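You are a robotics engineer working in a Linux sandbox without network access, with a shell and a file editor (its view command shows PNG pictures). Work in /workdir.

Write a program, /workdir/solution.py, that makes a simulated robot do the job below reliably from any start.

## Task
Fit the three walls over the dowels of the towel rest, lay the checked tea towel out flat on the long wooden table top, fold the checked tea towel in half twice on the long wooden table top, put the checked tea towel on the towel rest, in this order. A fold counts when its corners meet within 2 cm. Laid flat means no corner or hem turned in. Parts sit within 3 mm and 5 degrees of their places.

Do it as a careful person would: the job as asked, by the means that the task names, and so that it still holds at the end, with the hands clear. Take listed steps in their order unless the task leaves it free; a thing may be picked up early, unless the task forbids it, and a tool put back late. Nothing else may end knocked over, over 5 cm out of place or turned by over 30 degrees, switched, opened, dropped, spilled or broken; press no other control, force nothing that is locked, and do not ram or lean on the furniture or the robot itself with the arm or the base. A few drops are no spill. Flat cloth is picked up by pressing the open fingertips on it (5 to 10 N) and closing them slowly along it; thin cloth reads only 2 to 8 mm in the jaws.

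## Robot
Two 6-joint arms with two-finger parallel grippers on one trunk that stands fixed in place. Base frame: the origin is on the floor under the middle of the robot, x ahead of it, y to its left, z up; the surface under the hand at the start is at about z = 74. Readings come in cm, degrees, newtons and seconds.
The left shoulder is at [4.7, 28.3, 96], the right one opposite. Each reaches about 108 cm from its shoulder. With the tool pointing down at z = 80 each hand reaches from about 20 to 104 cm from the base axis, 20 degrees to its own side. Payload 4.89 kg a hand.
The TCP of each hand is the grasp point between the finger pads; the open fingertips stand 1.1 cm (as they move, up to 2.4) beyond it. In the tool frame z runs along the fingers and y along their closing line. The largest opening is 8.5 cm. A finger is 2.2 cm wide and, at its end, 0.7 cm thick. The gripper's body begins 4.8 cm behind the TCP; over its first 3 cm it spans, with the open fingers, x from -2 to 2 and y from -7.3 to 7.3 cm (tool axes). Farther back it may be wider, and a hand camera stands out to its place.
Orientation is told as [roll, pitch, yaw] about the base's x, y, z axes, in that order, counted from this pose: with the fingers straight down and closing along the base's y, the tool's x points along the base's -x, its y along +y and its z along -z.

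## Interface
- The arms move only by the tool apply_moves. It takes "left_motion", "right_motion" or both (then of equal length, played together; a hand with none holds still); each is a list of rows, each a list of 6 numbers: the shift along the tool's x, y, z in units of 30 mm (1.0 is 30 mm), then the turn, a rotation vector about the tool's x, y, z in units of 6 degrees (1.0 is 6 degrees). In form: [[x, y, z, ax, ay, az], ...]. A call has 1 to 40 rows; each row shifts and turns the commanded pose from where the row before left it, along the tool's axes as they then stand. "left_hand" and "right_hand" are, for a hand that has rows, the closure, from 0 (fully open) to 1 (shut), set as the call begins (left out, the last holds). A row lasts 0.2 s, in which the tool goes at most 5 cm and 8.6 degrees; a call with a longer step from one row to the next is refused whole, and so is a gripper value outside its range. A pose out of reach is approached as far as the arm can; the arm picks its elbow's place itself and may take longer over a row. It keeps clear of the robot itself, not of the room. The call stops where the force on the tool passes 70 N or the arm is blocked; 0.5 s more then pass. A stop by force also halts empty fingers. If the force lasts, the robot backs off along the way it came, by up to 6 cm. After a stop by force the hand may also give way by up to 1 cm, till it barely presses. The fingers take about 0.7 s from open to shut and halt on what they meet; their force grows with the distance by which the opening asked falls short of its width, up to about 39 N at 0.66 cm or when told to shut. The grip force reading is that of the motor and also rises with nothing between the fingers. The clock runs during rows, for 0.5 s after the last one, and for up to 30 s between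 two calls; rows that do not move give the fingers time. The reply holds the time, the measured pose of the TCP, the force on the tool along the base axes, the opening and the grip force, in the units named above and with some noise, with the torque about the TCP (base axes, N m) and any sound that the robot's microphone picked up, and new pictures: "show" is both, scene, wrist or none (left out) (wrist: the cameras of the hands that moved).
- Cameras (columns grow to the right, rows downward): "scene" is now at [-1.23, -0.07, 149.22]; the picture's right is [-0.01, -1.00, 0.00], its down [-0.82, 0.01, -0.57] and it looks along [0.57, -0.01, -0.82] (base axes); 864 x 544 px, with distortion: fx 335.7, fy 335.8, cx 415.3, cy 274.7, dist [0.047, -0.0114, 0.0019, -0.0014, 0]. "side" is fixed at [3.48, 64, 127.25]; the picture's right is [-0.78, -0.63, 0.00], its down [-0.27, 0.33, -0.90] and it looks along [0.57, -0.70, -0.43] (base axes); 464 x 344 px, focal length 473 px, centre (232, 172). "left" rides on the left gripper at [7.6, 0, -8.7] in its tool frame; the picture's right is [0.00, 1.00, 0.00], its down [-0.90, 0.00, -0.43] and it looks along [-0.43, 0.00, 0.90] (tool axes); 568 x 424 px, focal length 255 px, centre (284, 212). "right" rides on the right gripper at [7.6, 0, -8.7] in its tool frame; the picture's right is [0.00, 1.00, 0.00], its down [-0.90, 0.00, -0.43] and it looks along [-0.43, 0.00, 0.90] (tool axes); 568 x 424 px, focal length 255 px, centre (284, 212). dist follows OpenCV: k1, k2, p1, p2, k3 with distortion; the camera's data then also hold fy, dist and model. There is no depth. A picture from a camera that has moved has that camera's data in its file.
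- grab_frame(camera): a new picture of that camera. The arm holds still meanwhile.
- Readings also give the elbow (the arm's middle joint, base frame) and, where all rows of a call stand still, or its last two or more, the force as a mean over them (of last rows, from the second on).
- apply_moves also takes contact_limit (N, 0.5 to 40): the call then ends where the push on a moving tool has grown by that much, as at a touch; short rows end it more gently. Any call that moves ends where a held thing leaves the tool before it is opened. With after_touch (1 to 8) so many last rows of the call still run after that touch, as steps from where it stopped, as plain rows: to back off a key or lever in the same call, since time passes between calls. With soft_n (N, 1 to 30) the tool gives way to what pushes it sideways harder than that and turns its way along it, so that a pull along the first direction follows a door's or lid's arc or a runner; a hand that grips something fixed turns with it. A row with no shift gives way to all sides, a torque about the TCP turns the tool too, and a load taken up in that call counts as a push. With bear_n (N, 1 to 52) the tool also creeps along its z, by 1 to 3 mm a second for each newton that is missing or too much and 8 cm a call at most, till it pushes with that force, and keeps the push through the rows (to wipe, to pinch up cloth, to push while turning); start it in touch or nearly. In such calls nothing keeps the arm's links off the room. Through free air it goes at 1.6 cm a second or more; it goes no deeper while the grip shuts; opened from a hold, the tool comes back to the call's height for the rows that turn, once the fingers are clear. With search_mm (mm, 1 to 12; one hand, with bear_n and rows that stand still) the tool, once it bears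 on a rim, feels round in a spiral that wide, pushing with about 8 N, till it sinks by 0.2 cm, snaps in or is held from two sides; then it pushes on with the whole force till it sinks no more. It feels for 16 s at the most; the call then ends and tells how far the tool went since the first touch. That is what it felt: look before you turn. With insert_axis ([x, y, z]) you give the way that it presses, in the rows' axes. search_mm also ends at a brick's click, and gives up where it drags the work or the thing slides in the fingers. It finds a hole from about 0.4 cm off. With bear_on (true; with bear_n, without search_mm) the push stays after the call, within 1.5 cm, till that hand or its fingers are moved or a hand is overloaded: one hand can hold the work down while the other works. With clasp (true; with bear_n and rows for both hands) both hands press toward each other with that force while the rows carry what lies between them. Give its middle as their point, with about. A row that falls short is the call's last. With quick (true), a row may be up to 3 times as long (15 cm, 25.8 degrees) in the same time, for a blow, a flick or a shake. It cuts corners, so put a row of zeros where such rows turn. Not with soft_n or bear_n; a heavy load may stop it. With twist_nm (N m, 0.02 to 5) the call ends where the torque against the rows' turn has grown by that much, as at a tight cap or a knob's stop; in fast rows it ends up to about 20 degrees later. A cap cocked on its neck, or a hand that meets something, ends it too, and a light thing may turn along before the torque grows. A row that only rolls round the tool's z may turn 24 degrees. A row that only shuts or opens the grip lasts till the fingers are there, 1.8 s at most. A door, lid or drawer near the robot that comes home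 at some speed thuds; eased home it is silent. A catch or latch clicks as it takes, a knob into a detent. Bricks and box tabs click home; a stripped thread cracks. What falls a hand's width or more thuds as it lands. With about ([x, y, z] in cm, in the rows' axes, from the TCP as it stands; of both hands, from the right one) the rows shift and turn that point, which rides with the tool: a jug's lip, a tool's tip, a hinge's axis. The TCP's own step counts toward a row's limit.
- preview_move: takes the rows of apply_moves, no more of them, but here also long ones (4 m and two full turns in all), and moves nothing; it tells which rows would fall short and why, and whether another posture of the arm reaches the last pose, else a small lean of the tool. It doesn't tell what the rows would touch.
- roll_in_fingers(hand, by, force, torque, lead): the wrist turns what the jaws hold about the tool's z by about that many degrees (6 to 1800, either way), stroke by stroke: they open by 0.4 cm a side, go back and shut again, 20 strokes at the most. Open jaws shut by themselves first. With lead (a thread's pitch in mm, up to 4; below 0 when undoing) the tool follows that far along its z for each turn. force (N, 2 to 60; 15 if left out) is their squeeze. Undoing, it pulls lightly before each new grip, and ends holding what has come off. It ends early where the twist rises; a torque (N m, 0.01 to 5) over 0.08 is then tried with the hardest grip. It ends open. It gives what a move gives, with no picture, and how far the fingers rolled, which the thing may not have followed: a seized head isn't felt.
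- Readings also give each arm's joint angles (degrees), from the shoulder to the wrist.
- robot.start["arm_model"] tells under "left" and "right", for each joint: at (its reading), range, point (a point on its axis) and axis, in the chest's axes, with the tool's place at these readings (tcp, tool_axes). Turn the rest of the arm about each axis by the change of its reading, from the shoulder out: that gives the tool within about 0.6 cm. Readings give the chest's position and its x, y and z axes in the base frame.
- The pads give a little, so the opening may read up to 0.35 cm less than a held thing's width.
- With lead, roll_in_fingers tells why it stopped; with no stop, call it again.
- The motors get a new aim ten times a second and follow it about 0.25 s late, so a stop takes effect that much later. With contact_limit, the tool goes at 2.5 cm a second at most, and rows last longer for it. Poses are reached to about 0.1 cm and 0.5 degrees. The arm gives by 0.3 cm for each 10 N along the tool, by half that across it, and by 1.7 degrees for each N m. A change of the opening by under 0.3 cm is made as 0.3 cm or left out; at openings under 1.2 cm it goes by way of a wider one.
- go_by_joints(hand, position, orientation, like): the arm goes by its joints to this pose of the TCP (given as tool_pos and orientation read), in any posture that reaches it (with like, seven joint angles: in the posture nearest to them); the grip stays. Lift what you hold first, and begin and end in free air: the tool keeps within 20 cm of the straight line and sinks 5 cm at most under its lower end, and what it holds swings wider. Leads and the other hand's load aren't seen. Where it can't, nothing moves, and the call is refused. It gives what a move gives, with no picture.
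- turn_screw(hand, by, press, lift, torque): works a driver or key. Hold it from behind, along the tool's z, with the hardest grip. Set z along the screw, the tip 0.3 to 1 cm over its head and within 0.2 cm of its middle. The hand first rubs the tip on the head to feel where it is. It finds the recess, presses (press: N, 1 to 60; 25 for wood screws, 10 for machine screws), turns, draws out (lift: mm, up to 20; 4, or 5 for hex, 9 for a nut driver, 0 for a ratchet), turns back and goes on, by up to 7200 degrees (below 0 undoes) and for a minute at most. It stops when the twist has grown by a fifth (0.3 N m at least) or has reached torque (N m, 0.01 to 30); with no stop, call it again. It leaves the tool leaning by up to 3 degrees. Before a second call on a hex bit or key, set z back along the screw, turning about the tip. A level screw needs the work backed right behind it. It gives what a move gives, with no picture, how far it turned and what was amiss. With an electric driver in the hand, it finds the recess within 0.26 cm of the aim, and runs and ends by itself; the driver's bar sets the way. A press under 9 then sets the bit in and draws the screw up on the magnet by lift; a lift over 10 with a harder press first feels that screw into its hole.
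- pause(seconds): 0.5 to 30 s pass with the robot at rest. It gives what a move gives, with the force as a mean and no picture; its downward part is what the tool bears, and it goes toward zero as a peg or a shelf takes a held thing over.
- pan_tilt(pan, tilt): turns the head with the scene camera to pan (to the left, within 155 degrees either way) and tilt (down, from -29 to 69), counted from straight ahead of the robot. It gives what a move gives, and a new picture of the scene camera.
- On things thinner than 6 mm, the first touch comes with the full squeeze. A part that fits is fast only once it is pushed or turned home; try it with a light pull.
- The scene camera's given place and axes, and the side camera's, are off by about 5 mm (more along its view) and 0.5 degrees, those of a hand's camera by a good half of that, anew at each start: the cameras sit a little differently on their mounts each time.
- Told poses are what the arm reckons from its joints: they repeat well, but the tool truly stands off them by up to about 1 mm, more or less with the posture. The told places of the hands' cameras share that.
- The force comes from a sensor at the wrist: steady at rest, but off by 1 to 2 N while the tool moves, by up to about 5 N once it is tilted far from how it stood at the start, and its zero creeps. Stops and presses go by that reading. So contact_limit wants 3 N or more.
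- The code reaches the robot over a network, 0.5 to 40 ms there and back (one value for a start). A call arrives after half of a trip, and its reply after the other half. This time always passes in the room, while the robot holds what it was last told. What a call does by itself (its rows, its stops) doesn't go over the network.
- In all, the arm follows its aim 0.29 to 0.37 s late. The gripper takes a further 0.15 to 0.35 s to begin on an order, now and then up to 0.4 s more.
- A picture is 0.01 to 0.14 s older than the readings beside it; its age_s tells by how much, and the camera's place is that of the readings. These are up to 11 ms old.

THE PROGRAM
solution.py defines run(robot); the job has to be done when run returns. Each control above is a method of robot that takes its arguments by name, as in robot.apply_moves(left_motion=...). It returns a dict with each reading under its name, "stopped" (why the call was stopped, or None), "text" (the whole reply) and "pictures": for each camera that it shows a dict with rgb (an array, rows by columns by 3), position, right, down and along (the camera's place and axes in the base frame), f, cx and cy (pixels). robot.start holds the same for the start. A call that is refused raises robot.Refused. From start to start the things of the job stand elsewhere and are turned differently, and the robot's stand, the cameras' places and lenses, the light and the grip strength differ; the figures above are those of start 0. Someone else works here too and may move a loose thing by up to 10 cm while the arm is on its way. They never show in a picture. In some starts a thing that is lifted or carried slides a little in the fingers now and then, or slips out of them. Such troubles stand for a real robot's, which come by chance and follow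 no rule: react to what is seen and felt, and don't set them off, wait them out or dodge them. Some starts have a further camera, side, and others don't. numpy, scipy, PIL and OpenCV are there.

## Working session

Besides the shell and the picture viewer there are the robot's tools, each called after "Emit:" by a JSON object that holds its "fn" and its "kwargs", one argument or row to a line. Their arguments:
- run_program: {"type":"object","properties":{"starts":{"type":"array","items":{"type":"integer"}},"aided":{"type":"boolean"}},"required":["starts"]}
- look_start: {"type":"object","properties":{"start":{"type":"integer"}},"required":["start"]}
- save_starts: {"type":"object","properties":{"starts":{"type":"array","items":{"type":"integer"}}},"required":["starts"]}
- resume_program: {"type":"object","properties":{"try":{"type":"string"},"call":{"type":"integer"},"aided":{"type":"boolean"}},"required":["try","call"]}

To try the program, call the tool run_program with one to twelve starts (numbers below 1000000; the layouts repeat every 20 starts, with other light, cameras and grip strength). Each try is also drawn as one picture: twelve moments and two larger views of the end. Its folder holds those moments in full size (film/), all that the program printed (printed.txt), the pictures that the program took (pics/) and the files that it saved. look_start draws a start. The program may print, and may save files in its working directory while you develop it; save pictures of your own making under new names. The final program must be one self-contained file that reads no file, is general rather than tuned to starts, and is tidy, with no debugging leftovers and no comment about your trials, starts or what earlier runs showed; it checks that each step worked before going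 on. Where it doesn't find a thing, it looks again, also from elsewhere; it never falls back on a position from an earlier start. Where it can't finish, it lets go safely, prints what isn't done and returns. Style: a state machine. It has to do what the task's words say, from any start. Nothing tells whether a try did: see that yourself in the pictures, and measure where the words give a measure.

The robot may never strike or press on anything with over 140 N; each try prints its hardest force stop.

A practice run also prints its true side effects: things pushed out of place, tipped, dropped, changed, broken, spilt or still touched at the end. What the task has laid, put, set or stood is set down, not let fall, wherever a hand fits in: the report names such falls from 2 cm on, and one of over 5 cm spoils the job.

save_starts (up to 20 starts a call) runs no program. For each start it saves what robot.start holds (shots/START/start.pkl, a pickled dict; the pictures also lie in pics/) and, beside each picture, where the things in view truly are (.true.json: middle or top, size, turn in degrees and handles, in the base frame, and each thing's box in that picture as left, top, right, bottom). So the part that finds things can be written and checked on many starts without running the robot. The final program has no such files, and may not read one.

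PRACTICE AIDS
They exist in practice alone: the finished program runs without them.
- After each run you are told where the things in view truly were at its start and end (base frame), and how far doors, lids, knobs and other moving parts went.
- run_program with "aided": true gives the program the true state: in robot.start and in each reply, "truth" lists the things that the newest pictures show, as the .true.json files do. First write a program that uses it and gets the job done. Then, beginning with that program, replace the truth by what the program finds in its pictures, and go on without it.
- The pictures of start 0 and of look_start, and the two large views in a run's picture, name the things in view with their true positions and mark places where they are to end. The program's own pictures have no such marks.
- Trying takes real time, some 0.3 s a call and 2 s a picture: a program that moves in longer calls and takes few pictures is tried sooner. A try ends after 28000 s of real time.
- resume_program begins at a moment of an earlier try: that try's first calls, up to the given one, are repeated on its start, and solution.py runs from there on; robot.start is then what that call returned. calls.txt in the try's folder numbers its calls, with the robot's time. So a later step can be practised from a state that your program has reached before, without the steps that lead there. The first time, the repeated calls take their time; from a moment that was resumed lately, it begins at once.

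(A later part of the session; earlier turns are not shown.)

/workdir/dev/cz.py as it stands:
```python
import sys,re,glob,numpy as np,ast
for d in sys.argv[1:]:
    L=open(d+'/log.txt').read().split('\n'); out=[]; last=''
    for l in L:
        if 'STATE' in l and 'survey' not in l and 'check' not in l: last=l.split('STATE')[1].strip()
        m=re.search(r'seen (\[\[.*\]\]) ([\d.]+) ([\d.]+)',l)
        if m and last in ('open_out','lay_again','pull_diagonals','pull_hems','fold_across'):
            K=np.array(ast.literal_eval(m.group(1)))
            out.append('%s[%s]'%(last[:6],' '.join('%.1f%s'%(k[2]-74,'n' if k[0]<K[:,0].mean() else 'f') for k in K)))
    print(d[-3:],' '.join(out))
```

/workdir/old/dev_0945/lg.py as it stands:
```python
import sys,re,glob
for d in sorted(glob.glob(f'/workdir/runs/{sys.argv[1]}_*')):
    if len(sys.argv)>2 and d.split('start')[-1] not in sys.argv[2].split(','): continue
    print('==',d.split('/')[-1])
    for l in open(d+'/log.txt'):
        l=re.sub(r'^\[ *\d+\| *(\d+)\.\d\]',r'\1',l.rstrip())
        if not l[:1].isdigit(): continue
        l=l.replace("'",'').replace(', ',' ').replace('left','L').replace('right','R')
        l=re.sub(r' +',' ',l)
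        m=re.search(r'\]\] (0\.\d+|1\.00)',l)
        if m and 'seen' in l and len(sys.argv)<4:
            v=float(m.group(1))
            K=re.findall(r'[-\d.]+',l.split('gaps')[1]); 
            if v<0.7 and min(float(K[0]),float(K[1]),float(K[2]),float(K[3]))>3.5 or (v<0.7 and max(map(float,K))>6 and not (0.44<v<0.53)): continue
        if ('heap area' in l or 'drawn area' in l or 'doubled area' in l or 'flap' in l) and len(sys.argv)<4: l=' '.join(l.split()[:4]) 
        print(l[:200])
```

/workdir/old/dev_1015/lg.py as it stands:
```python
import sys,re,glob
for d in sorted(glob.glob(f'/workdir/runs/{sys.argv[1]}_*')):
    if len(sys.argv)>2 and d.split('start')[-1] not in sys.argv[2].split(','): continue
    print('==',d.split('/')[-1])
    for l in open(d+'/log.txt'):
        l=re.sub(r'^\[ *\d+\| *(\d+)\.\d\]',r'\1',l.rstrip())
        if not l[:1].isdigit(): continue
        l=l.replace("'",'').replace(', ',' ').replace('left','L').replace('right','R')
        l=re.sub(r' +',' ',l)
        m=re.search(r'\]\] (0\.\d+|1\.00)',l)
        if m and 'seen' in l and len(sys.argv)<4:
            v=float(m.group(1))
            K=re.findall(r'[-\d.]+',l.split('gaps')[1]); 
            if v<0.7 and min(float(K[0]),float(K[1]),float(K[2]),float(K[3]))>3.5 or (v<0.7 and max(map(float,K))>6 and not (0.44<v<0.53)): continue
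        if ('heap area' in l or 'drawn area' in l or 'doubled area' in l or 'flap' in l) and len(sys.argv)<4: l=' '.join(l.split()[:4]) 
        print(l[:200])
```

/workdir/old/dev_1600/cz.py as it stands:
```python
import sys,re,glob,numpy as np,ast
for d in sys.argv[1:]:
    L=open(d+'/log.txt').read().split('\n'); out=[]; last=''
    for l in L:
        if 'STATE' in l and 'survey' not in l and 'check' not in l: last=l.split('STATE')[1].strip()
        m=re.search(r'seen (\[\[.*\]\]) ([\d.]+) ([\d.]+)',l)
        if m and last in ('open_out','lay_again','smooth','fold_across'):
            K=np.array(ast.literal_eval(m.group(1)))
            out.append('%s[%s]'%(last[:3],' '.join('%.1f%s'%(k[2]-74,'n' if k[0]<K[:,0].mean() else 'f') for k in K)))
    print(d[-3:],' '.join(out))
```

```bash
cd /workdir && python3 dev/lg.py 047
```

```text
== 047_start140
80 SETBACK fit_wall the R hands move ended early: stopped in row 2 (R hand): the held thing L the tool; the commanded pose is now the ins0.2 ins0.3 ins1.7 | searched [-0.01 -0.01 -0.01 -0.43 -0.09 -0.11] [-0.2 -1.2 0.9] | open 0.21 | 19.6x17.7 d5.8 a250 | corners [0 3 2 3] narrow 9.5
193 draw_out | pL0.43 | open 0.25 | 15.8x26.1 d5.4 a304
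227 double_over | pL0.24 | pR0.32 | span 52.57 | open 0.57 | 21.8x45.0 d9.8 a686
302 open_out | flap 30.230331 22.20 | phL0.24 R0.24 | span 39.14 | open 0.97 | 29.0x43.5 d1.2 | corners [3 3 3 3] narrow 27.9
357 pull_diagonals | slack 2.02 | slack 4.61 | open 0.90 | 27.9x43.6 d2.8 a1144 | corners [3 3 3 3] narrow 28.1
392 pull_hems | slack 0.95 | slack 2.44 | open 0.99 | 29.1x44.0 d1.0 | corners [3 3 3 3] narrow 28.6
429 pull_hems | slack 1.23 | slack 1.14 | open 0.99 | 29.1x44.0 d0.8
463 fold_across | pR0.27 L0.27 | open 0.52 gaps [0.9, 0.9] | 30.1x22.0 d0.8
503 fold_along | pR0.24 | squeezed 0.41 45.30 | open 0.26 MAXGAP 4.4 | 15.2x22.1 d1.8
564 put_on_rest | pR0.16
585 SETBACK put_on_rest the crease did not come into the fingers | open 0.27 MAXGAP 4.1 | 15.6x22.5 d2.3 a328
596 put_on_rest | pR0.16
616 SETBACK put_on_rest the crease did not come into the fingers | open 0.26 MAXGAP 4.2 | 15.7x22.4 d2.4 a326
627 put_on_rest | pR0.19 | squeezed 0.32 44.90 | over [[72.6 -7.0 82.3] [72.1 -6.8 84.7] [75.0 -8.6 84.2] [74.8 -7.6 82.2]] 0.08 98.20 gaps [2.5 2.2 2.3 3.4 3.5 3.8] | open 0.28 MAXGAP 3.5 | 16.5x23.0 d3.2 a350
686 undo_folds | pL0.24 | open 0.32 | 12.7x45.5 d8.7 a363
726 double_over | phL0.24 | pR0.32 | span 50.02 | open 0.59 | 22.2x49.9 d12.6 a718
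799 open_out | flap 36.65596 18.58 | phL0.27 R0.11 | pR0.41 | span 37.87 | open 0.90 | 28.6x42.7 d2.7 a1153 | corners [3 3 2 0] narrow 26.1
864 lay_again | side -1 trailing -1 | pR0.24 L0.24 | span 42.75 | open 0.77 | 22.2x44.3 d0.6 | corners [3 3 3 3] narrow 21.7
915 pull_diagonals | slack 4.76 | slack 8.17 | open 0.88 | 27.7x44.2 d2.5 a1126
953 give_up
957 clear_hands
== 047_start142
 ins1.7 | searched [-0.02 0.19 -0.08 0.41 -0.2 0.1 ] [-0.5 -0.5 1.1] ins0.0 | shift [ 28.01 -31.15 86.35] 1.60 0 0.00 2.80 [-0.03 -0.02 0.02 -0.31 0.48 0.2 ] | closed 1.58 [ 0. -0.4 1.5] ins1.6 | searched [ 0.02 0.05 -0.05 -0.24 0.1 -0.2 ] [-0.4 0.2 0.9] | open 0.27 | 19.9x20.6 d6.9 a330 | corners [1 0 0 2] narrow 9.3
208 draw_out | pL0.47 | open 0.24 | 13.8x28.1 d5.7 a292
241 double_over | pL0.36 | pR0.25 | span 40.11 | open 0.38 | 16.6x44.2 d12.5 a450 | corners [2 2 3 2] narrow 0.6
318 draw_out | phL0.4 | open 0.32 | 14.4x39.8 d7.8 a381
351 double_over | phL0.29 | pR0.32 | span 50.74 | open 0.56 | 20.4x48.4 d11.3 a674
426 open_out | flap -29.973694 19.20 | phL0.11 R0.29 | pL1.01 | span 38.74 | open 0.90 | 28.7x42.7 d4.4 a1153 | corners [1 3 0 3] narrow 23.3
483 lay_again | side -1 trailing -1 | pR0.29 L0.29 | span 42.50 | open 0.82 | 24.8x44.6 d2.7 a1034 | corners [1 3 3 3] narrow 24.5
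531 lay_again | side 1 trailing 1 | pR0.25 L0.29 | span 42.93 | open 0.84 | 25.4x44.4 d2.5 a1074 | corners [1 3 3 0] narrow 24.9
580 draw_out | pL0.29 | open 0.26 | 16.6x31.7 d6.4 a307
615 double_over | pL0.32 | pR0.29 | span 43.76 | open 0.44 | 19.0x41.9 d12.1 a535 | corners [2 0 3 0] narrow 5.5
688 draw_out | pL0.4 | open 0.29 | 13.7x34.6 d4.6 a337
727 double_over | pL0.25 | pR0.47 | span 44.61 | open 0.54 | 19.7x45.7 d7.7 a666
797 open_out | flap 26.800522 18.67
809 SETBACK open_out the fingers jammed on the table | open 0.51 | 19.0x45.1 d8.4 a628 | corners [2 0 2 3] narrow 20.7
822 draw_out | pL0.29 | open 0.36 | 14.0x42.4 d6.4 a417
856 double_over | pL0.29 | pR0.29 | span 52.40 | open 0.58 | 21.6x46.9 d10.3 a695
934 open_out | flap 32.702713 22.70 | phL0.25 R0.25 | span 40.20
978 give_up
984 clear_hands
== 047_start146
 ins0.0 ins0.0 ins1.5 | searched [-0.29 -0.4 -0.08 0.09 0.09 -0.7 ] [-0.4 0.1 1.3] | open 0.27 | 20.2x21.1 d6.3 a329 | corners [1 3 1 3] narrow 13.0
184 draw_out | pL0.24 | open 0.37 | 15.7x39.9 d9.0 a437
216 double_over | phL0.32 | pR0.32 | span 48.57 | open 0.56 | 22.9x47.3 d13.3 a686
288 open_out | flap 34.381653 23.58 | phL0.19 R0.16 | pR0.24 | span 39.18 | open 0.94 | 28.4x43.3 d2.2 a1190 | corners [3 1 3 3] narrow 26.0
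344 lay_again | side 1 trailing -1 | pR0.24 L0.24 | span 42.42 | open 0.77 | 23.7x44.4 d2.2 a976 | corners [3 3 3 3] narrow 21.0
395 pull_diagonals | slack 4.38 | slack 7.21 | open 0.86 | 27.8x42.8 d3.0 a1082 | corners [3 3 3 0] narrow 24.9
427 lay_again | side -1 trailing -1 | pR0.27 L0.27 | span 42.48 | open 0.82 | 24.4x44.5 d1.6 | corners [3 3 3 3] narrow 21.8
479 pull_diagonals | slack 4.59 | slack 5.85 | open 0.90 | 27.8x44.3 d2.8 a1148 | corners [3 3 3 3] narrow 28.1
514 pull_hems | slack 2.62 | slack 1.97 | open 0.98 | 29.0x44.2 d1.1 | corners [3 3 3 3] narrow 28.6
545 pull_hems | slack 1.43 | slack 1.09 | open 0.99 | 29.2x44.2 d0.8
579 fold_across | pR0.27 L0.27 | open 0.52 gaps [1.1, 1.1] | 30.3x22.0 d0.8
616 fold_along | pR0.16
629 SETBACK fold_along the crease did not come into the fingers | open 0.48 gaps [1.0, 1.1] | 28.9x22.4 d1.7
640 undo_folds | pL0.32 | open 0.38 | 15.9x41.0 d7.6 a469
678 double_over | pL0.41 | pR0.27 | span 52.29 | open 0.55 | 21.4x46.5 d10.0 a654
753 open_out | flap -29.762299 22.91 | phL0.19 R0.27 | span 38.61 | open 0.86 | 28.3x42.2 d6.6 a1107 | corners [1 3 2 3] narrow 21.7
801 lay_again | side 1 trailing -1 | pR0.24 L0.24 | span 42.24 | open 0.82 | 24.6x44.4 d2.0 | corners [1 3 3 3] narrow 24.1
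852 lay_again | side 1 trailing -1 | pR0.41 L0.24 | span 42.74 | open 0.73 | 21.8x44.2 d1.6 | corners [1 3 3 0] narrow 19.8
903 draw_out | pL0.32 | open 0.36 | 42.0x15.3 d7.4 a429
937 double_over | phL0.24 | phR0.35 | span 51.84
1004 give_up
1009 clear_hands
== 047_start150
 ins-0.1 ins-0.0 ins1.8 | searched [-0.02 -0.28 0.15 -0.23 0.4 -0.04] [-1. -0.2 1. ] | open 0.23 | 19.0x19.1 d5.3 a286 | corners [0 3 1 2] narrow 11.6
179 draw_out | pL0.4 | open 0.35 | 18.3x28.1 d5.1 a422
214 double_over | pL1.04 | pR0.28 | span 52.25 | open 0.60 | 22.5x47.9 d11.0 a716
284 open_out | flap 31.500786 23.71 | phL0.2 R0.0 | pR0.0 | pR0.0
321 SETBACK open_out a corner would not come into the fingers | open 0.59 | 21.4x50.1 d12.8 a716 | corners [3 3 3 3] narrow 26.7
333 draw_out | phL0.28 | open 0.29 | 11.3x39.0 d5.2 a337
366 double_over | phL0.24 | phR0.4 | span 52.14 | open 0.57 | 21.1x47.5 d10.1 a691
432 open_out | flap 28.61943 19.21 | phL0.24 R0.0 | pR0.2 | span 38.00 | open 0.88 | 27.6x42.4 d2.2 a1121 | corners [3 3 3 3] narrow 26.1
492 pull_diagonals | slack 3.80 | slack 4.74 | open 0.92 | 28.1x43.8 d2.6 a1162 | corners [3 3 3 3] narrow 28.4
523 pull_hems | slack 1.21 | slack 2.43 | open 0.97 | 28.9x44.0 d1.4 | corners [3 3 3 3] narrow 28.7
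554 pull_hems | slack 1.67 | slack 1.34 | open 0.99 | 29.0x44.1 d1.4 | corners [3 3 3 3] narrow 28.7
585 pull_hems | slack 1.68 | slack 1.37 | open 0.98 | 29.0x44.0 d1.2 | corners [3 3 3 3] narrow 28.8
616 lay_again | side -1 trailing -1 | pR0.24 L0.28 | span 42.98 | open 0.82 | 24.0x44.6 d1.6 | corners [3 3 3 3] narrow 21.8
666 pull_diagonals | slack 4.93
682 SETBACK pull_diagonals the towel is not where it was seen | open 0.92 | 28.0x44.0 d3.3 a1165 | corners [3 3 3 3] narrow 28.1
691 pull_hems | slack 3.58 | slack 2.32 | open 0.96 | 28.5x44.0 d1.5 | corners [3 3 3 3] narrow 28.4
720 pull_hems | slack 1.54 | slack 1.41 | open 0.98 | 29.0x44.2 d1.0 | corners [3 3 3 3] narrow 28.4
750 pull_hems | slack 1.27 | slack 1.24 | open 0.99 | 29.0x44.3 d1.0 | corners [3 3 3 3] narrow 28.4
779 lay_again | side 1 trailing 1 | pR0.24 L0.28 | span 43.00 | open 0.81 | 24.1x44.4 d1.5 | corners [3 3 0 3] narrow 21.6
829 lay_again | side -1 trailing -1 | pR0.28 L0.24 | span 43.08 | open 0.85 | 25.1x44.4 d1.9 | corners [3 3 1 3] narrow 23.8
878 lay_again | side -1 trailing 1 | pR0.32 L0.4 | span 42.88 | open 0.72 | 21.9x44.3 d2.2 a919 | corners [0 3 1 3] narrow 18.2
928 lay_again | side 1 trailing 1 | pR0.28 L0.28 | span 42.88
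969 give_up
974 clear_hands
== 047_start153
 ins0.0 ins0.0 ins0.0 | open 0.24 | 19.2x19.7 d4.8 a294 | corners [0 0 0 0] narrow 12.4
170 draw_out | pL0.39 | open 0.29 | 17.4x26.9 d7.2 a366
206 double_over | pL0.2 | pR0.31 | span 52.46 | open 0.56 | 23.3x48.4 d11.9 a668
280 open_out | flap -33.043518 24.12 | pL0.16 R0.27 | pL0.27 | span 38.74 | open 0.90 | 28.3x42.4 d5.6 a1142 | corners [0 3 0 3] narrow 23.6
338 lay_again | side -1 trailing -1 | pR0.2 L0.27 | span 37.92 | open 0.83 | 24.5x44.3 d1.4 | corners [3 3 3 3] narrow 21.7
388 pull_diagonals | slack 4.08 | slack 8.37 | open 0.91 | 28.1x43.5 d2.4 a1158 | corners [1 3 3 3] narrow 25.8
422 lay_again | side 1 trailing 1 | pR0.23 L0.23 | span 42.60 | open 0.88 | 25.8x44.4 d2.0 a1114 | corners [1 3 0 0] narrow 24.1
473 lay_again | side -1 trailing -1 | pR0.23 L0.27 | span 42.02 | open 0.75 | 22.2x44.4 d1.6 | corners [1 3 3 3] narrow 20.5
524 draw_out | pL0.08 | pL0.27 | open 0.39 | 20.1x34.9 d12.6 a481
573 double_over | pL0.27 | pR0.43 | span 37.35 | open 0.31 gaps [2.4, 3.1] | 11.0x39.8 d4.0 a364 | corners [1 3 0 0] narrow 3.5
647 draw_out | pL0.51 | open 0.29 | 11.8x36.0 d3.3 a332
681 double_over | pL0.47 | phR0.23 | span 51.02 | open 0.55 | 19.8x47.4 d9.8 a681
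755 open_out | flap -29.615204 18.93 | phL0.0 R0.23 | pL0.27 | span 39.16 | open 0.88 | 27.3x42.3 d3.6 a1104 | corners [1 3 0 3] narrow 22.9
812 lay_again | side -1 trailing -1 | pR0.31 L0.27 | span 41.10 | open 0.76 | 22.6x44.2 d2.3 a964 | corners [1 3 3 3] narrow 21.5
861 lay_again | side 1 trailing 1 | pR0.27 L0.23 | span 43.02 | open 0.77 | 22.3x44.3 d2.0 a963 | corners [1 3 3 3] narrow 20.5
910 draw_out | pL0.23 | open 0.36 | 14.1x44.9 d7.1 a408
947 double_over | phL0.2 | phR0.27 | span 52.42
1010 give_up
1015 clear_hands
== 047_start156
 ins-0.0 | shift [ 28.87 -32.8 93.65] 1.60 0 0.00 2.80 [ 0.03 0.06 0.07 -0.33 0.21 -0.17] | closed 1.61 [-1.8 0.1 1.2] ins-0.0 | shift [ 23.16 -25.78 87.55] 1.60 0 0.00 2.80 [ 0.04 -0.03 0.08 0.08 -0.03 0.01] | closed 1.61 [-1.6 -1.4 8.6] ins-0.0 | open 0.24 | 21.4x18.7 d6.3 a301 | corners [1 1 1 2] narrow 11.1
222 draw_out | pL0.53 | open 0.23 | 12.3x34.2 d7.8 a266
263 double_over | phL0.24 | pR0.32 | span 48.95 | open 0.61 | 22.8x48.9 d12.8 a744
337 open_out | flap 34.873184 22.01 | phL0.21 R0.0 | pR0.28 | span 39.69 | open 0.95 | 28.8x43.8 d2.7 a1207 | corners [3 3 0 3] narrow 25.2
395 lay_again | side -1 trailing -1
405 SETBACK lay_again the fingers jammed on the table | open 0.97 | 29.0x44.1 d1.3 | corners [3 3 3 3] narrow 27.4
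415 pull_diagonals | slack 2.48 | slack 5.15 | open 0.91 | 28.3x43.7 d3.4 a1150 | corners [3 3 3 3] narrow 28.2
447 pull_hems | slack 1.01 | slack 2.94 | open 0.97 | 28.8x44.2 d1.3 | corners [3 3 3 3] narrow 28.5
478 pull_hems | slack 1.57 | slack 1.59 | open 0.98 | 28.8x44.2 d1.2 | corners [3 3 3 3] narrow 28.4
507 lay_again | side -1 trailing -1 | pR0.32 L0.24 | span 43.24 | open 0.80 | 23.6x44.6 d1.4 | corners [1 3 3 3] narrow 21.6
556 lay_again | side 1 trailing 1 | pR0.32 L0.24 | span 43.07 | open 0.85 | 25.1x44.6 d1.3 | corners [3 3 3 3] narrow 24.1
605 pull_diagonals | slack 3.98 | slack 5.04 | open 0.92 | 28.0x44.1 d2.4 a1170 | corners [3 3 3 3] narrow 28.1
639 pull_hems | slack 0.86 | slack 2.38 | open 0.99 | 28.9x44.3 d0.9
670 fold_across | pR0.32 L0.28 | open 0.52 gaps [0.9, 1.0] | 30.1x22.0 d0.7
706 fold_along | pR0.45 | squeezed 0.38 20.70 | open 0.27 MAXGAP 2.5 | 15.1x22.3 d0.8
768 put_on_rest | pR0.38 | squeezed 0.35 29.70 | over [[65.8 -13.2 82.2] [65.6 -13.6 82.8] [67.4 -13.5 82.9] [66.5 -13.7 81.8]] 0.06 97.20 gaps [0.7 1.4 0.9 1.8 1.8 1.3] | open 0.27 MAXGAP 1.7 | 15.3x22.4 d0.8
821 clear_hands
```

```bash
cd /workdir && python3 dev/pairs.py 047 pull_diagonals,pull_hems && python3 dev/folds.py 047 && python3 dev/cz.py runs/047_*
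```

```text
21
047_start140 flat z [0.1 0.1 0.4 0.2] top 74.60 open 0.99
     half  [([-0.8, -0.2, -0.3], [0.2, 0.5]), ([0.8, 0.4, -0.2], [0.4, 0.6])] top 75.50 ['0.27', '0.27']
     along dx [ 1.1 -3.1  1.   0.9] dy [-0.2  0.6 -0.1 -0.4] z [0.1 0.1 0.6 0.8] max3 4.4 max2 4.4 top 77.00 ['0.24', '0.41']
     _rest dx [ 0.9 -1.9  1.4 -0.3] dy [ 0.6  0.8 -0.2 -1.1] z [1.3 1.3 2.  2.2] max3 3.5 max2 3.4 top 78.40 ['0.19', '0.32']
047_start146 flat z [0.1 0.1 0.8 0.1] top 74.80 open 0.99
     half  [([0.9, 0.6, 0.0], [0.1, 0.1]), ([-0.6, -0.2, -0.9], [0.1, 1.0])] top 75.40 ['0.27', '0.27']
047_start156 flat z [0.1 0.1 0.1 0.1] top 74.50 open 0.99
     half  [([-0.9, -0.2, -0.1], [0.1, 0.2]), ([1.0, 0.0, 0.2], [0.3, 0.1])] top 75.40 ['0.32', '0.28']
     along dx [ 0.2 -1.4  1.1  0.1] dy [ 0.2  0.1 -0.2 -0.1] z [0.1 0.1 0.2 0.4] max3 2.5 max2 2.5 top 76.00 ['0.45', '0.38']
     _rest dx [-0.9  0.3  0.7 -0.1] dy [ 0.1  0.2 -0.3  0.1] z [1.3 1.4 1.6 1.7] max3 1.7 max2 1.6 top 76.90 ['0.38', '0.35']
140 open_o[0.1n 0.1n 1.7f 0.2f] pull_d[0.1n 0.1n 0.4f 0.3f] pull_h[0.1n 0.1n 0.4f 0.2f] pull_h[0.1n 0.1n 0.4f 0.2f] fold_a[0.6n 0.4n 0.5f 0.2f] open_o[0.1f 0.1f 0.1n 0.1n] lay_ag[0.1f 1.2f 0.4n 0.1n] pull_d[0.1f 1.2f 0.4n 0.1n]
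142 open_o[0.6n 1.8n 0.1f 0.1f] lay_ag[0.1n 1.4n 0.1f 0.1f] lay_ag[0.7n 1.6n 0.1f 0.1f]
146 open_o[0.1n 0.1n 1.9f 0.1f] lay_ag[0.1n 0.1n 0.9f 0.1f] pull_d[0.1n 0.1n 0.1f 0.1f] lay_ag[0.1n 0.1n 1.3f 0.1f] pull_d[0.1n 0.1n 1.1f 0.1f] pull_h[0.1n 0.1n 0.8f 0.1f] pull_h[0.1n 0.1n 0.8f 0.1f] fold_a[0.1n 0.1n 1.0f 0.1f] open_o[1.4n 1.4n 0.2f 0.5f] lay_ag[1.0n 1.4n 0.1f 0.1f] lay_ag[1.2n 1.4n 0.1f 0.2f]
150 open_o[2.0f 0.1f 0.3n 0.2n] pull_d[0.5f 0.1f 0.3n 0.1n] pull_h[0.7f 0.1f 0.2n 0.1n] pull_h[0.7f 0.1f 0.2n 0.1n] pull_h[0.7f 0.1f 0.2n 0.1n] lay_ag[0.6f 0.1f 0.1n 0.2n] pull_h[0.4f 0.1f 0.3n 0.1n] pull_h[0.4f 0.1f 0.2n 0.1n] pull_h[0.5f 0.1f 0.2n 0.1n] lay_ag[0.7f 0.1f 0.4n 0.1n] lay_ag[0.6f 0.1f 0.1n 0.1n] lay_ag[0.5f 0.1f 0.2n 0.1n]
153 open_o[0.1f 1.3f 0.3n 0.6n] lay_ag[0.1f 1.3f 0.1n 2.1n] pull_d[0.1f 1.1f 0.1n 2.6n] lay_ag[0.1f 1.1f 0.1n 2.6n] lay_ag[0.1f 1.1f 0.2n 1.7n] open_o[1.0f 1.7f 0.8n 2.1n] lay_ag[0.1f 1.4f 0.8n 1.7n] lay_ag[0.1f 1.4f 0.7n 1.6n]
156 open_o[0.1n 0.1n 1.2f 0.2f] pull_d[0.1n 0.1n 0.2f 0.2f] pull_h[0.1n 0.1n 0.2f 0.1f] pull_h[0.1n 0.1n 0.1f 0.1f] lay_ag[0.1n 0.1n 0.1f 0.1f] lay_ag[0.1n 0.1n 0.1f 0.1f] pull_d[0.1n 0.1n 0.1f 0.3f] pull_h[0.1n 0.1n 0.1f 0.1f] fold_a[0.1n 0.3n 0.2f 0.1f]
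```

View /workdir/v/a.png

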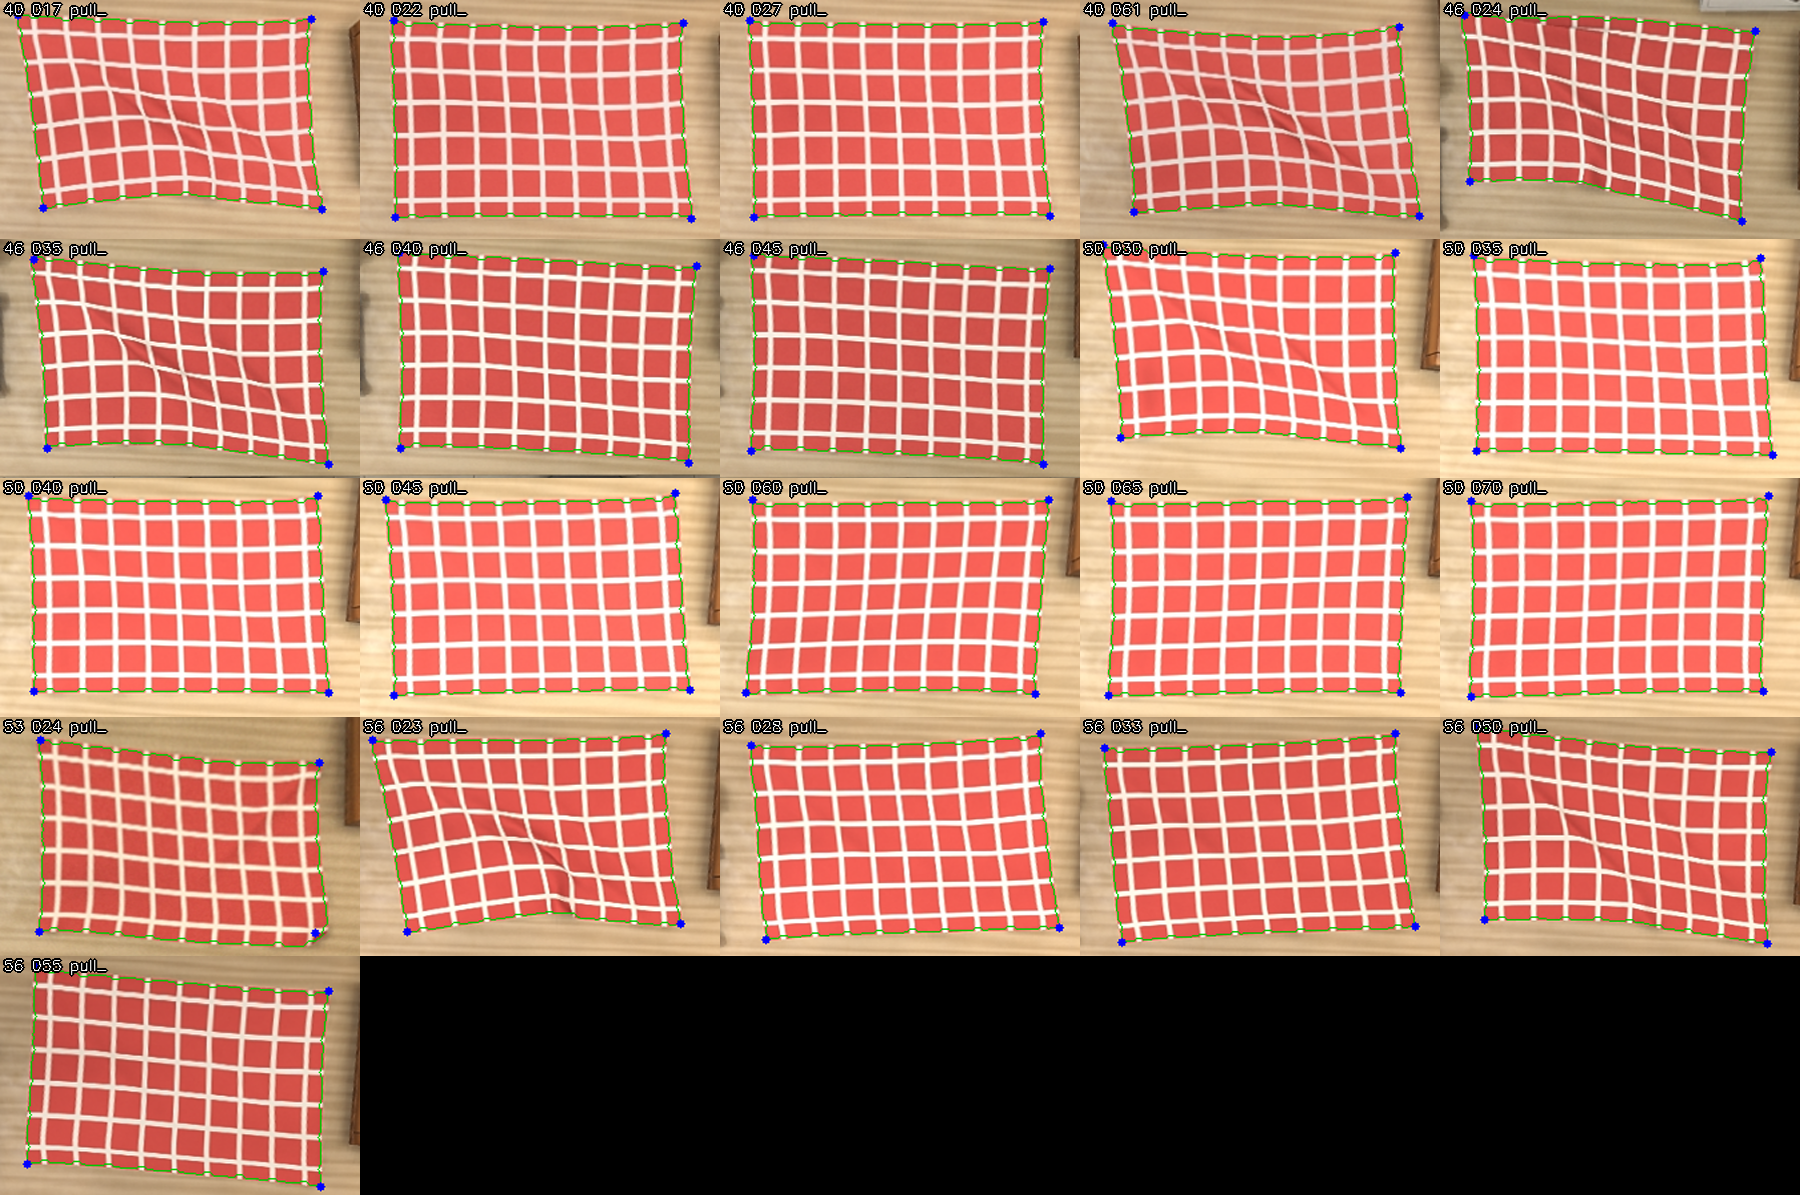

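```bash
cd /workdir && python3 dev/folds.py 042,043,044,045,046 2>/dev/null; for s in 140 146 156; do echo == $s; grep -A14 "STATE fold_across" runs/047_start$s/log.txt | cut -c1-260; done; diff old/dev_1600/cloth.py dev/cloth.py | grep -n "RIDGE\|Ridge"
```

```text
042_start41 flat z [0.1 0.1 0.5 0.1] top 74.60 open 1.00
042_start42 flat z [0.3 0.1 0.8 0.1] top 75.00 open 0.98
     half  [([-0.6, 0.0, -0.5], [0.3, 0.8]), ([0.9, 0.5, 0.1], [0.2, 0.1])] top 75.60 ['0.29', '0.29']
     along dx [ 2.  -0.7 -1.  -0.2] dy [-1.  -0.2  0.9  0.1] z [0.1 0.1 0.5 1.1] max3 3.6 max2 3.6 top 76.50 ['0.29', '0.33']
042_start46 flat z [0.5 0.1 0.1 0.1] top 74.60 open 1.00
     half  [([-0.4, 0.7, 0.1], [0.5, 0.4]), ([0.5, -0.4, -0.6], [0.1, 0.7])] top 75.40 ['0.28', '0.28']
     along dx [-1.   0.5  0.4  0. ] dy [ 0.6 -0.4 -0.2  0.2] z [0.1 0.1 0.5 0.7] max3 1.8 max2 1.8 top 76.50 ['0.24', '0.40']
042_start59 flat z [0.1 0.2 0.1 0.3] top 74.60 open 1.00
     half  [([0.1, -0.4, -0.2], [0.1, 0.3]), ([0.0, 0.5, 0.3], [0.8, 0.5])] top 75.50 ['0.23', '0.28']
042_start59 flat z [0.1 0.1 0.6 0.1] top 74.60 open 1.00
     half  [([0.6, -0.3, -0.1], [0.2, 0.3]), ([-0.7, 0.7, 0.2], [0.3, 0.1])] top 75.40 ['0.28', '0.23']
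043_start61 flat z [0.1 0.1 0.5 0.1] top 74.50 open 1.00
044_start90 flat z [0.1 0.6 0.1 0.1] top 74.60 open 1.00
     half  [([0.1, -0.1, -0.2], [0.1, 0.3]), ([-0.1, 0.5, 0.4], [0.9, 0.5])] top 76.00 ['0.27', '0.23']
     along dx [ 0.4 -1.1  0.4  0.2] dy [ 0.1  0.2 -0.4  0.1] z [0.1 0.1 0.8 1.2] max3 1.8 max2 1.6 top 75.70 ['0.53', '0.42']
     _rest dx [-0.7 -1.   1.   0.5] dy [-1.7  1.3  0.   0.3] z [1.3 1.3 1.8 2.4] max3 3.0 max2 3.0 top 77.20 ['0.34', '0.34']
044_start97 flat z [0.1 1.2 0.1 1. ] top 75.20 open 1.00
     half  [([0.2, -0.6, -0.1], [0.1, 0.2]), ([-0.6, 0.3, 1.5], [1.6, 0.1])] top 75.60 ['0.23', '0.27']
046_start119 flat z [0.1 0.2 0.1 0.2] top 74.60 open 1.00
     half  [([0.0, 0.0, -0.2], [0.1, 0.3]), ([-0.2, 0.4, 0.0], [0.5, 0.5])] top 75.00 ['0.28', '0.28']
046_start123 flat z [0.4 1.3 0.1 0.9] top 75.30 open 1.00
     half  [([0.5, -0.3, -0.1], [0.1, 0.2]), ([-0.9, -0.1, 1.6], [1.7, 0.1])] top 75.70 ['0.29', '0.29']
     along dx [ 0.5 -0.4  0.4 -0.5] dy [-0.2  0.2  0.2 -0.2] z [0.4 0.4 0.5 2. ] max3 1.9 max2 1.0 top 76.00 ['0.32', '0.38']
     _rest dx [ 0.5 -0.2  0.5 -0.9] dy [-0.1  0.5  0.1 -0.5] z [1.6 1.6 1.7 3.5] max3 2.4 max2 1.5 top 77.50 ['0.51', '0.45']
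046_start125 flat z [0.1 0.1 1.  0.1] top 75.00 open 0.99
     half  [([0.6, 0.3, 0.0], [0.5, 0.5]), ([-0.4, -0.1, -0.8], [0.2, 1.0])] top 76.30 ['0.28', '0.24']
046_start128 flat z [0.1 0.1 0.3 0.1] top 74.50 open 1.00
     half  [([0.2, 0.2, 0.1], [0.2, 0.1]), ([-0.3, -0.1, -0.3], [0.3, 0.6])] top 75.20 ['0.31', '0.31']
     along dx [-0.8  0.3  0.6 -0. ] dy [-0.2 -0.1  0.1  0.2] z [0.1 0.2 0.6 0.9] max3 1.5 max2 1.4 top 76.20 ['0.23', '0.57']
     _rest dx [-0.5  0.5  1.  -1. ] dy [ 0.9  0.6  0.1 -1.6] z [1.3 1.4 1.8 2.9] max3 3.0 max2 2.6 top 79.80 ['0.21', '0.31']
046_start131 flat z [0.1 0.5 0.4 0.1] top 74.70 open 1.00
     half  [([0.2, -0.5, -0.4], [0.5, 0.9]), ([-0.2, 0.6, 0.3], [0.7, 0.4])] top 75.50 ['0.28', '0.28']
== 140
[1229|463.9] STATE fold_across
[1282|482.5]    pinched 4.40 () [('right', 0.27, 10.5), ('left', 0.27, 15.0)]
[1307|487.8]    hanging [ 0.4 -0.3  0.5] [-0.3 -0.5  1.1] [[36.9, 31.5, 76.4], [37.7, 31.4, 76.4], [67.0, 32.6, 76.6], [66.1, 31.5, 76.3]] 0.06 98.70 gaps [0.8, 1.5, 29.2, 29.3, 30.1, 28.4]
[1347|497.3] STATE survey
[1354|503.0]    seen [[36.8, 22.7, 74.6], [37.6, 23.1, 74.4], [67.3, 22.9, 74.5], [66.5, 22.7, 74.2]] 0.52 75.50 gaps [0.9, 0.9, 29.7, 29.7, 30.5, 28.9]
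[1354|503.0] sheet [30.1  22.02] dent 0.80 [52.02 12.3   0.  ] area 649.92
[1354|503.0] STATE check_half
[1354|503.0] STATE fold_along
[1444|522.3]    pinched 4.50 () [('right', 0.24, 10.8)]
[1486|527.6]    tent [[38.2, 15.3, 74.5], [38.8, 16.1, 74.3], [66.0, 15.9, 74.3], [65.3, 16.4, 74.1]] 0.33 87.90 gaps [1.0, 0.9, 27.1, 27.2, 27.8, 26.5]
[1512|531.3]    squeezed 0.41 45.30
[1571|538.1]    hanging [ 0.1 -1.   0.1] [-0.5  1.4  1.4] [[68.5, 24.6, 77.0], [67.8, 24.0, 78.9], [71.5, 24.4, 77.8], [70.8, 24.6, 77.3]] 0.10 92.20 gaps [2.1, 0.9, 2.3, 3.9, 3.1, 3.5]
[1685|551.6] STATE check_walls
[1697|559.4] inspect [ 59.63 -20.45 -84.64] [0, 2, 3, 1, 4, 5] {0, 1, 2} [0.07 0.08 0.09 0.05 0.07 0.11]
[1697|559.4] STATE survey
== 146
[1709|579.3] STATE fold_across
[1763|596.2]    pinched 4.40 () [('right', 0.27, 11.3), ('left', 0.27, 7.2)]
[1790|601.6]    hanging [-0.7 -0.2 -0.2] [ 0.5 -0.4 -0.3] [[41.7, 23.6, 76.6], [42.8, 24.1, 76.6], [71.4, 26.0, 76.5], [71.1, 24.5, 76.3]] 0.06 98.70 gaps [1.2, 1.5, 29.4, 28.7, 29.8, 28.3]
[1824|610.8] STATE survey
[1831|616.2]    seen [[41.6, 15.9, 74.1], [42.5, 16.5, 74.1], [71.9, 16.4, 75.0], [71.3, 16.2, 74.1]] 0.52 75.40 gaps [1.1, 1.1, 29.7, 29.4, 30.3, 28.8]
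[1831|616.2] sheet [30.3  22.02] dent 0.85 [56.95  5.55  0.  ] area 652.88
[1831|616.2] STATE check_half
[1831|616.2] STATE fold_along
[1876|629.8]    pinched 4.50 () [('right', 0.16, 30.6)]
[1876|629.8] SETBACK fold_along the crease did not come into the fingers
[1876|629.8] STATE put_towel_down
[1888|636.2] STATE survey
[1898|640.9]    seen [[41.7, 14.3, 74.1], [42.5, 14.9, 74.1], [71.7, 15.2, 75.0], [71.1, 15.2, 74.1]] 0.48 77.50 gaps [1.0, 1.1, 29.4, 29.2, 30.0, 28.6]
[1898|640.9] sheet [28.9  22.42] dent 1.74 [56.98  4.69  0.96] area 603.84
[1898|640.9] STATE check_half
== 156
[1935|670.7] STATE fold_across
[2007|687.5]    pinched 4.40 () [('right', 0.32, 3.6), ('left', 0.28, 6.6)]
[2036|692.5]    hanging [-0.8 -0.2 -0.3] [-0.4 -0.3 -0.3] [[34.3, 28.0, 76.4], [35.5, 28.2, 76.8], [64.7, 29.0, 76.4], [63.7, 28.3, 76.2]] 0.05 98.70 gaps [1.3, 1.2, 29.4, 29.2, 30.4, 28.2]
[2085|701.4] STATE survey
[2097|706.9]    seen [[34.8, 19.8, 74.1], [35.8, 19.8, 74.3], [65.4, 19.6, 74.2], [64.5, 19.4, 74.1]] 0.52 75.40 gaps [1.0, 0.9, 29.7, 29.6, 30.6, 28.7]
[2097|706.9] sheet [30.12 22.  ] dent 0.67 [49.94  8.95 -0.56] area 649.44
[2097|706.9] STATE check_half
[2097|706.9] STATE fold_along
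[2170|723.5]    pinched 4.50 () [('right', 0.45, 7.6)]
[2201|728.8]    tent [[36.2, 12.4, 74.1], [37.1, 12.8, 74.3], [63.6, 12.4, 74.1], [63.0, 12.9, 74.1]] 0.31 89.10 gaps [1.0, 0.8, 26.8, 26.5, 27.4, 25.9]
[2235|736.1]    squeezed 0.38 20.70
[2301|743.9]    hanging [-0.5 -0.1  0. ] [0.1 0.8 0.1] [[73.7, 32.3, 77.9], [73.7, 32.0, 79.1], [76.8, 32.3, 78.7], [74.5, 32.1, 77.1]] 0.07 93.00 gaps [1.2, 2.8, 1.1, 3.1, 3.2, 2.2]
[2386|756.0] STATE check_walls
[2398|763.7] inspect [ 49.72 -23.62  85.27] [5, 0, 1, 2, 3, 4] {0, 1, 2} [0.06 0.06 0.08 0.07 0.12 0.07]
[2398|763.7] STATE survey
4:< MIDDLE_RIDGE = Ridge(0.0, (0.7, 0.0), 1.2, 0.0, 42.0, 3.6, 5.4, {"right": 2.3, "left": 2.8})
5:< CREASE_RIDGE = Ridge(0.5, (1.2, -0.5), 1.0, 1.2, 45.0, 5.0, 6.5, {"right": 2.0, "left": 2.8})
7:> MIDDLE_RIDGE = Ridge(0.0, (0.3, 0.0), 1.2, 0.0, 42.0, 3.6, 5.4, {"right": 2.3, "left": 2.8})
8:> CREASE_RIDGE = Ridge(0.5, (1.1, -0.5), 1.0, 1.2, 45.0, 5.0, 6.5, {"right": 2.0, "left": 2.8})
```

```bash
cd /workdir && cat dev/sk.py dev/zoomc.py dev/mont.py; ls runs/047_start140/sk_* | head -80
```

```text
import sys,glob
sys.path.insert(0,'/workdir/dev')
from mont import mont
import cv2
f=[]
for d in sys.argv[2].split(','): f+=sorted(glob.glob(f'/workdir/runs/{d}/sk_*'))
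if len(sys.argv)>3: f=[x for x in f if any(t in x for t in sys.argv[3].split(','))]
a,b=(list(map(int,sys.argv[4].split(':'))) if len(sys.argv)>4 else (0,999))
f=f[a:b]
cols=int(sys.argv[1])
mont('/workdir/v/a.png',cols,1800//cols,[cv2.imread(x) for x in f])
"""zoomc.py RUNGLOB [a:b] : crops of survey pictures round each true corner"""
import sys
sys.argv,args=sys.argv[:1],sys.argv[1:]
exec(open('/workdir/dev/t_sheet.py').read().split("if __name__")[0])
ims=[]
for pat in args[0].split(','):
  S=surveys(pat)
  S=[s for s in S if s[4]>0.7]
  for name,t,v,K,o in S:
    c=K.mean(0)
    order=sorted(range(4),key=lambda i:(-np.sign(K[i,0]-c[0]),-K[i,1]))
    for i in order:
        p=Plan(v,K[i,:2]+1.0*np.sign(c[:2]-K[i,:2]),11,0.05,74.3)
        im=np.clip(p.rgb,0,255).astype(np.uint8)[...,::-1].copy()
        cv2.circle(im,tuple(int(x) for x in p.cell(K[i,:2])),3,(255,0,0),-1)
        im=np.ascontiguousarray(np.rot90(im[::-1]))
        cv2.putText(im,'%s %d k%d z%.1f'%(name[-3:],t,i,K[i,2]-74),(3,14),0,0.5,(0,0,0),3);cv2.putText(im,'%s %d k%d z%.1f'%(name[-3:],t,i,K[i,2]-74),(3,14),0,0.5,(255,255,255),1)
        ims.append(im)
a,b=(list(map(int,args[1].split(':'))) if len(args)>1 else (0,999))
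mont('/workdir/v/a.png',8,220,ims[a:b])
import sys,cv2,numpy as np
# usage: mont.py out cols width files...
def mont(out, cols, w, files, label=True):
    ims=[]
    for f in files:
        im=cv2.imread(f) if isinstance(f,str) else f
        if im is None: im=np.zeros((424,568,3),np.uint8)
        im=cv2.resize(im,(w,int(im.shape[0]*w/im.shape[1])),interpolation=cv2.INTER_AREA if w<im.shape[1] else cv2.INTER_CUBIC)
        if label and isinstance(f,str):
            p=f.split('/'); t=(p[1].replace('start','s')+' ' if len(p)>2 else '')+p[-1][:-4]
            cv2.putText(im,t,(3,12),0,0.42,(0,0,0),3); cv2.putText(im,t,(3,12),0,0.42,(0,255,255),1)
        ims.append(im)
    rows=[]
    for i in range(0,len(ims),cols):
        r=ims[i:i+cols]; h=max(x.shape[0] for x in r)
        r=[np.pad(x,((0,h-x.shape[0]),(0,0),(0,0))) for x in r]+[np.zeros((h,w,3),np.uint8)]*(cols-len(r))
        rows.append(np.hstack(r))
    cv2.imwrite(out,np.vstack(rows))
if __name__=='__main__':
    mont(sys.argv[1],int(sys.argv[2]),int(sys.argv[3]),sys.argv[4:])
runs/047_start140/sk_001_survey.png
runs/047_start140/sk_002_close.png
runs/047_start140/sk_003_survey.png
runs/047_start140/sk_004_close.png
runs/047_start140/sk_005_tail.png
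runs/047_start140/sk_006_close.png
runs/047_start140/sk_007_snap2.png
runs/047_start140/sk_008_survey.png
runs/047_start140/sk_009_close.png
runs/047_start140/sk_010_close.png
runs/047_start140/sk_011_snap2.png
runs/047_start140/sk_012_survey.png
runs/047_start140/sk_013_close.png
runs/047_start140/sk_014_close.png
runs/047_start140/sk_015_close.png
runs/047_start140/sk_016_close.png
runs/047_start140/sk_017_survey.png
runs/047_start140/sk_018_close.png
runs/047_start140/sk_019_close.png
runs/047_start140/sk_020_close.png
runs/047_start140/sk_021_close.png
runs/047_start140/sk_022_survey.png
runs/047_start140/sk_023_close.png
runs/047_start140/sk_024_close.png
runs/047_start140/sk_025_close.png
runs/047_start140/sk_026_close.png
runs/047_start140/sk_027_survey.png
runs/047_start140/sk_028_unmoved.png
runs/047_start140/sk_029_unmoved.png
runs/047_start140/sk_030_survey.png
runs/047_start140/sk_031_unmoved.png
runs/047_start140/sk_032_survey.png
runs/047_start140/sk_033_unmoved.png
runs/047_start140/sk_034_survey.png
runs/047_start140/sk_035_unmoved.png
runs/047_start140/sk_036_survey.png
runs/047_start140/sk_037_unmoved.png
runs/047_start140/sk_038_survey.png
runs/047_start140/sk_039_close.png
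runs/047_start140/sk_040_survey.png
runs/047_start140/sk_041_close.png
runs/047_start140/sk_042_tail.png
runs/047_start140/sk_043_close.png
runs/047_start140/sk_044_snap2.png
runs/047_start140/sk_045_survey.png
runs/047_start140/sk_046_close.png
runs/047_start140/sk_047_close.png
runs/047_start140/sk_048_close.png
runs/047_start140/sk_049_snap2.png
runs/047_start140/sk_050_survey.png
runs/047_start140/sk_051_close.png
runs/047_start140/sk_052_close.png
runs/047_start140/sk_053_close.png
runs/047_start140/sk_054_close.png
runs/047_start140/sk_055_snap2.png
runs/047_start140/sk_056_survey.png
runs/047_start140/sk_057_close.png
runs/047_start140/sk_058_close.png
runs/047_start140/sk_059_close.png
runs/047_start140/sk_060_close.png
runs/047_start140/sk_061_survey.png
```

```bash
cd /workdir && python3 dev/mont.py v/a.png 4 460 runs/047_start140/sk_0{27,30,32,34}_survey.png $(ls runs/047_start146/sk_*survey.png | sed -n 11,13p) runs/047_start146/sk_*unmoved.png $(ls runs/047_start156/sk_*survey.png | tail -4)
```

```text
(no output)
```

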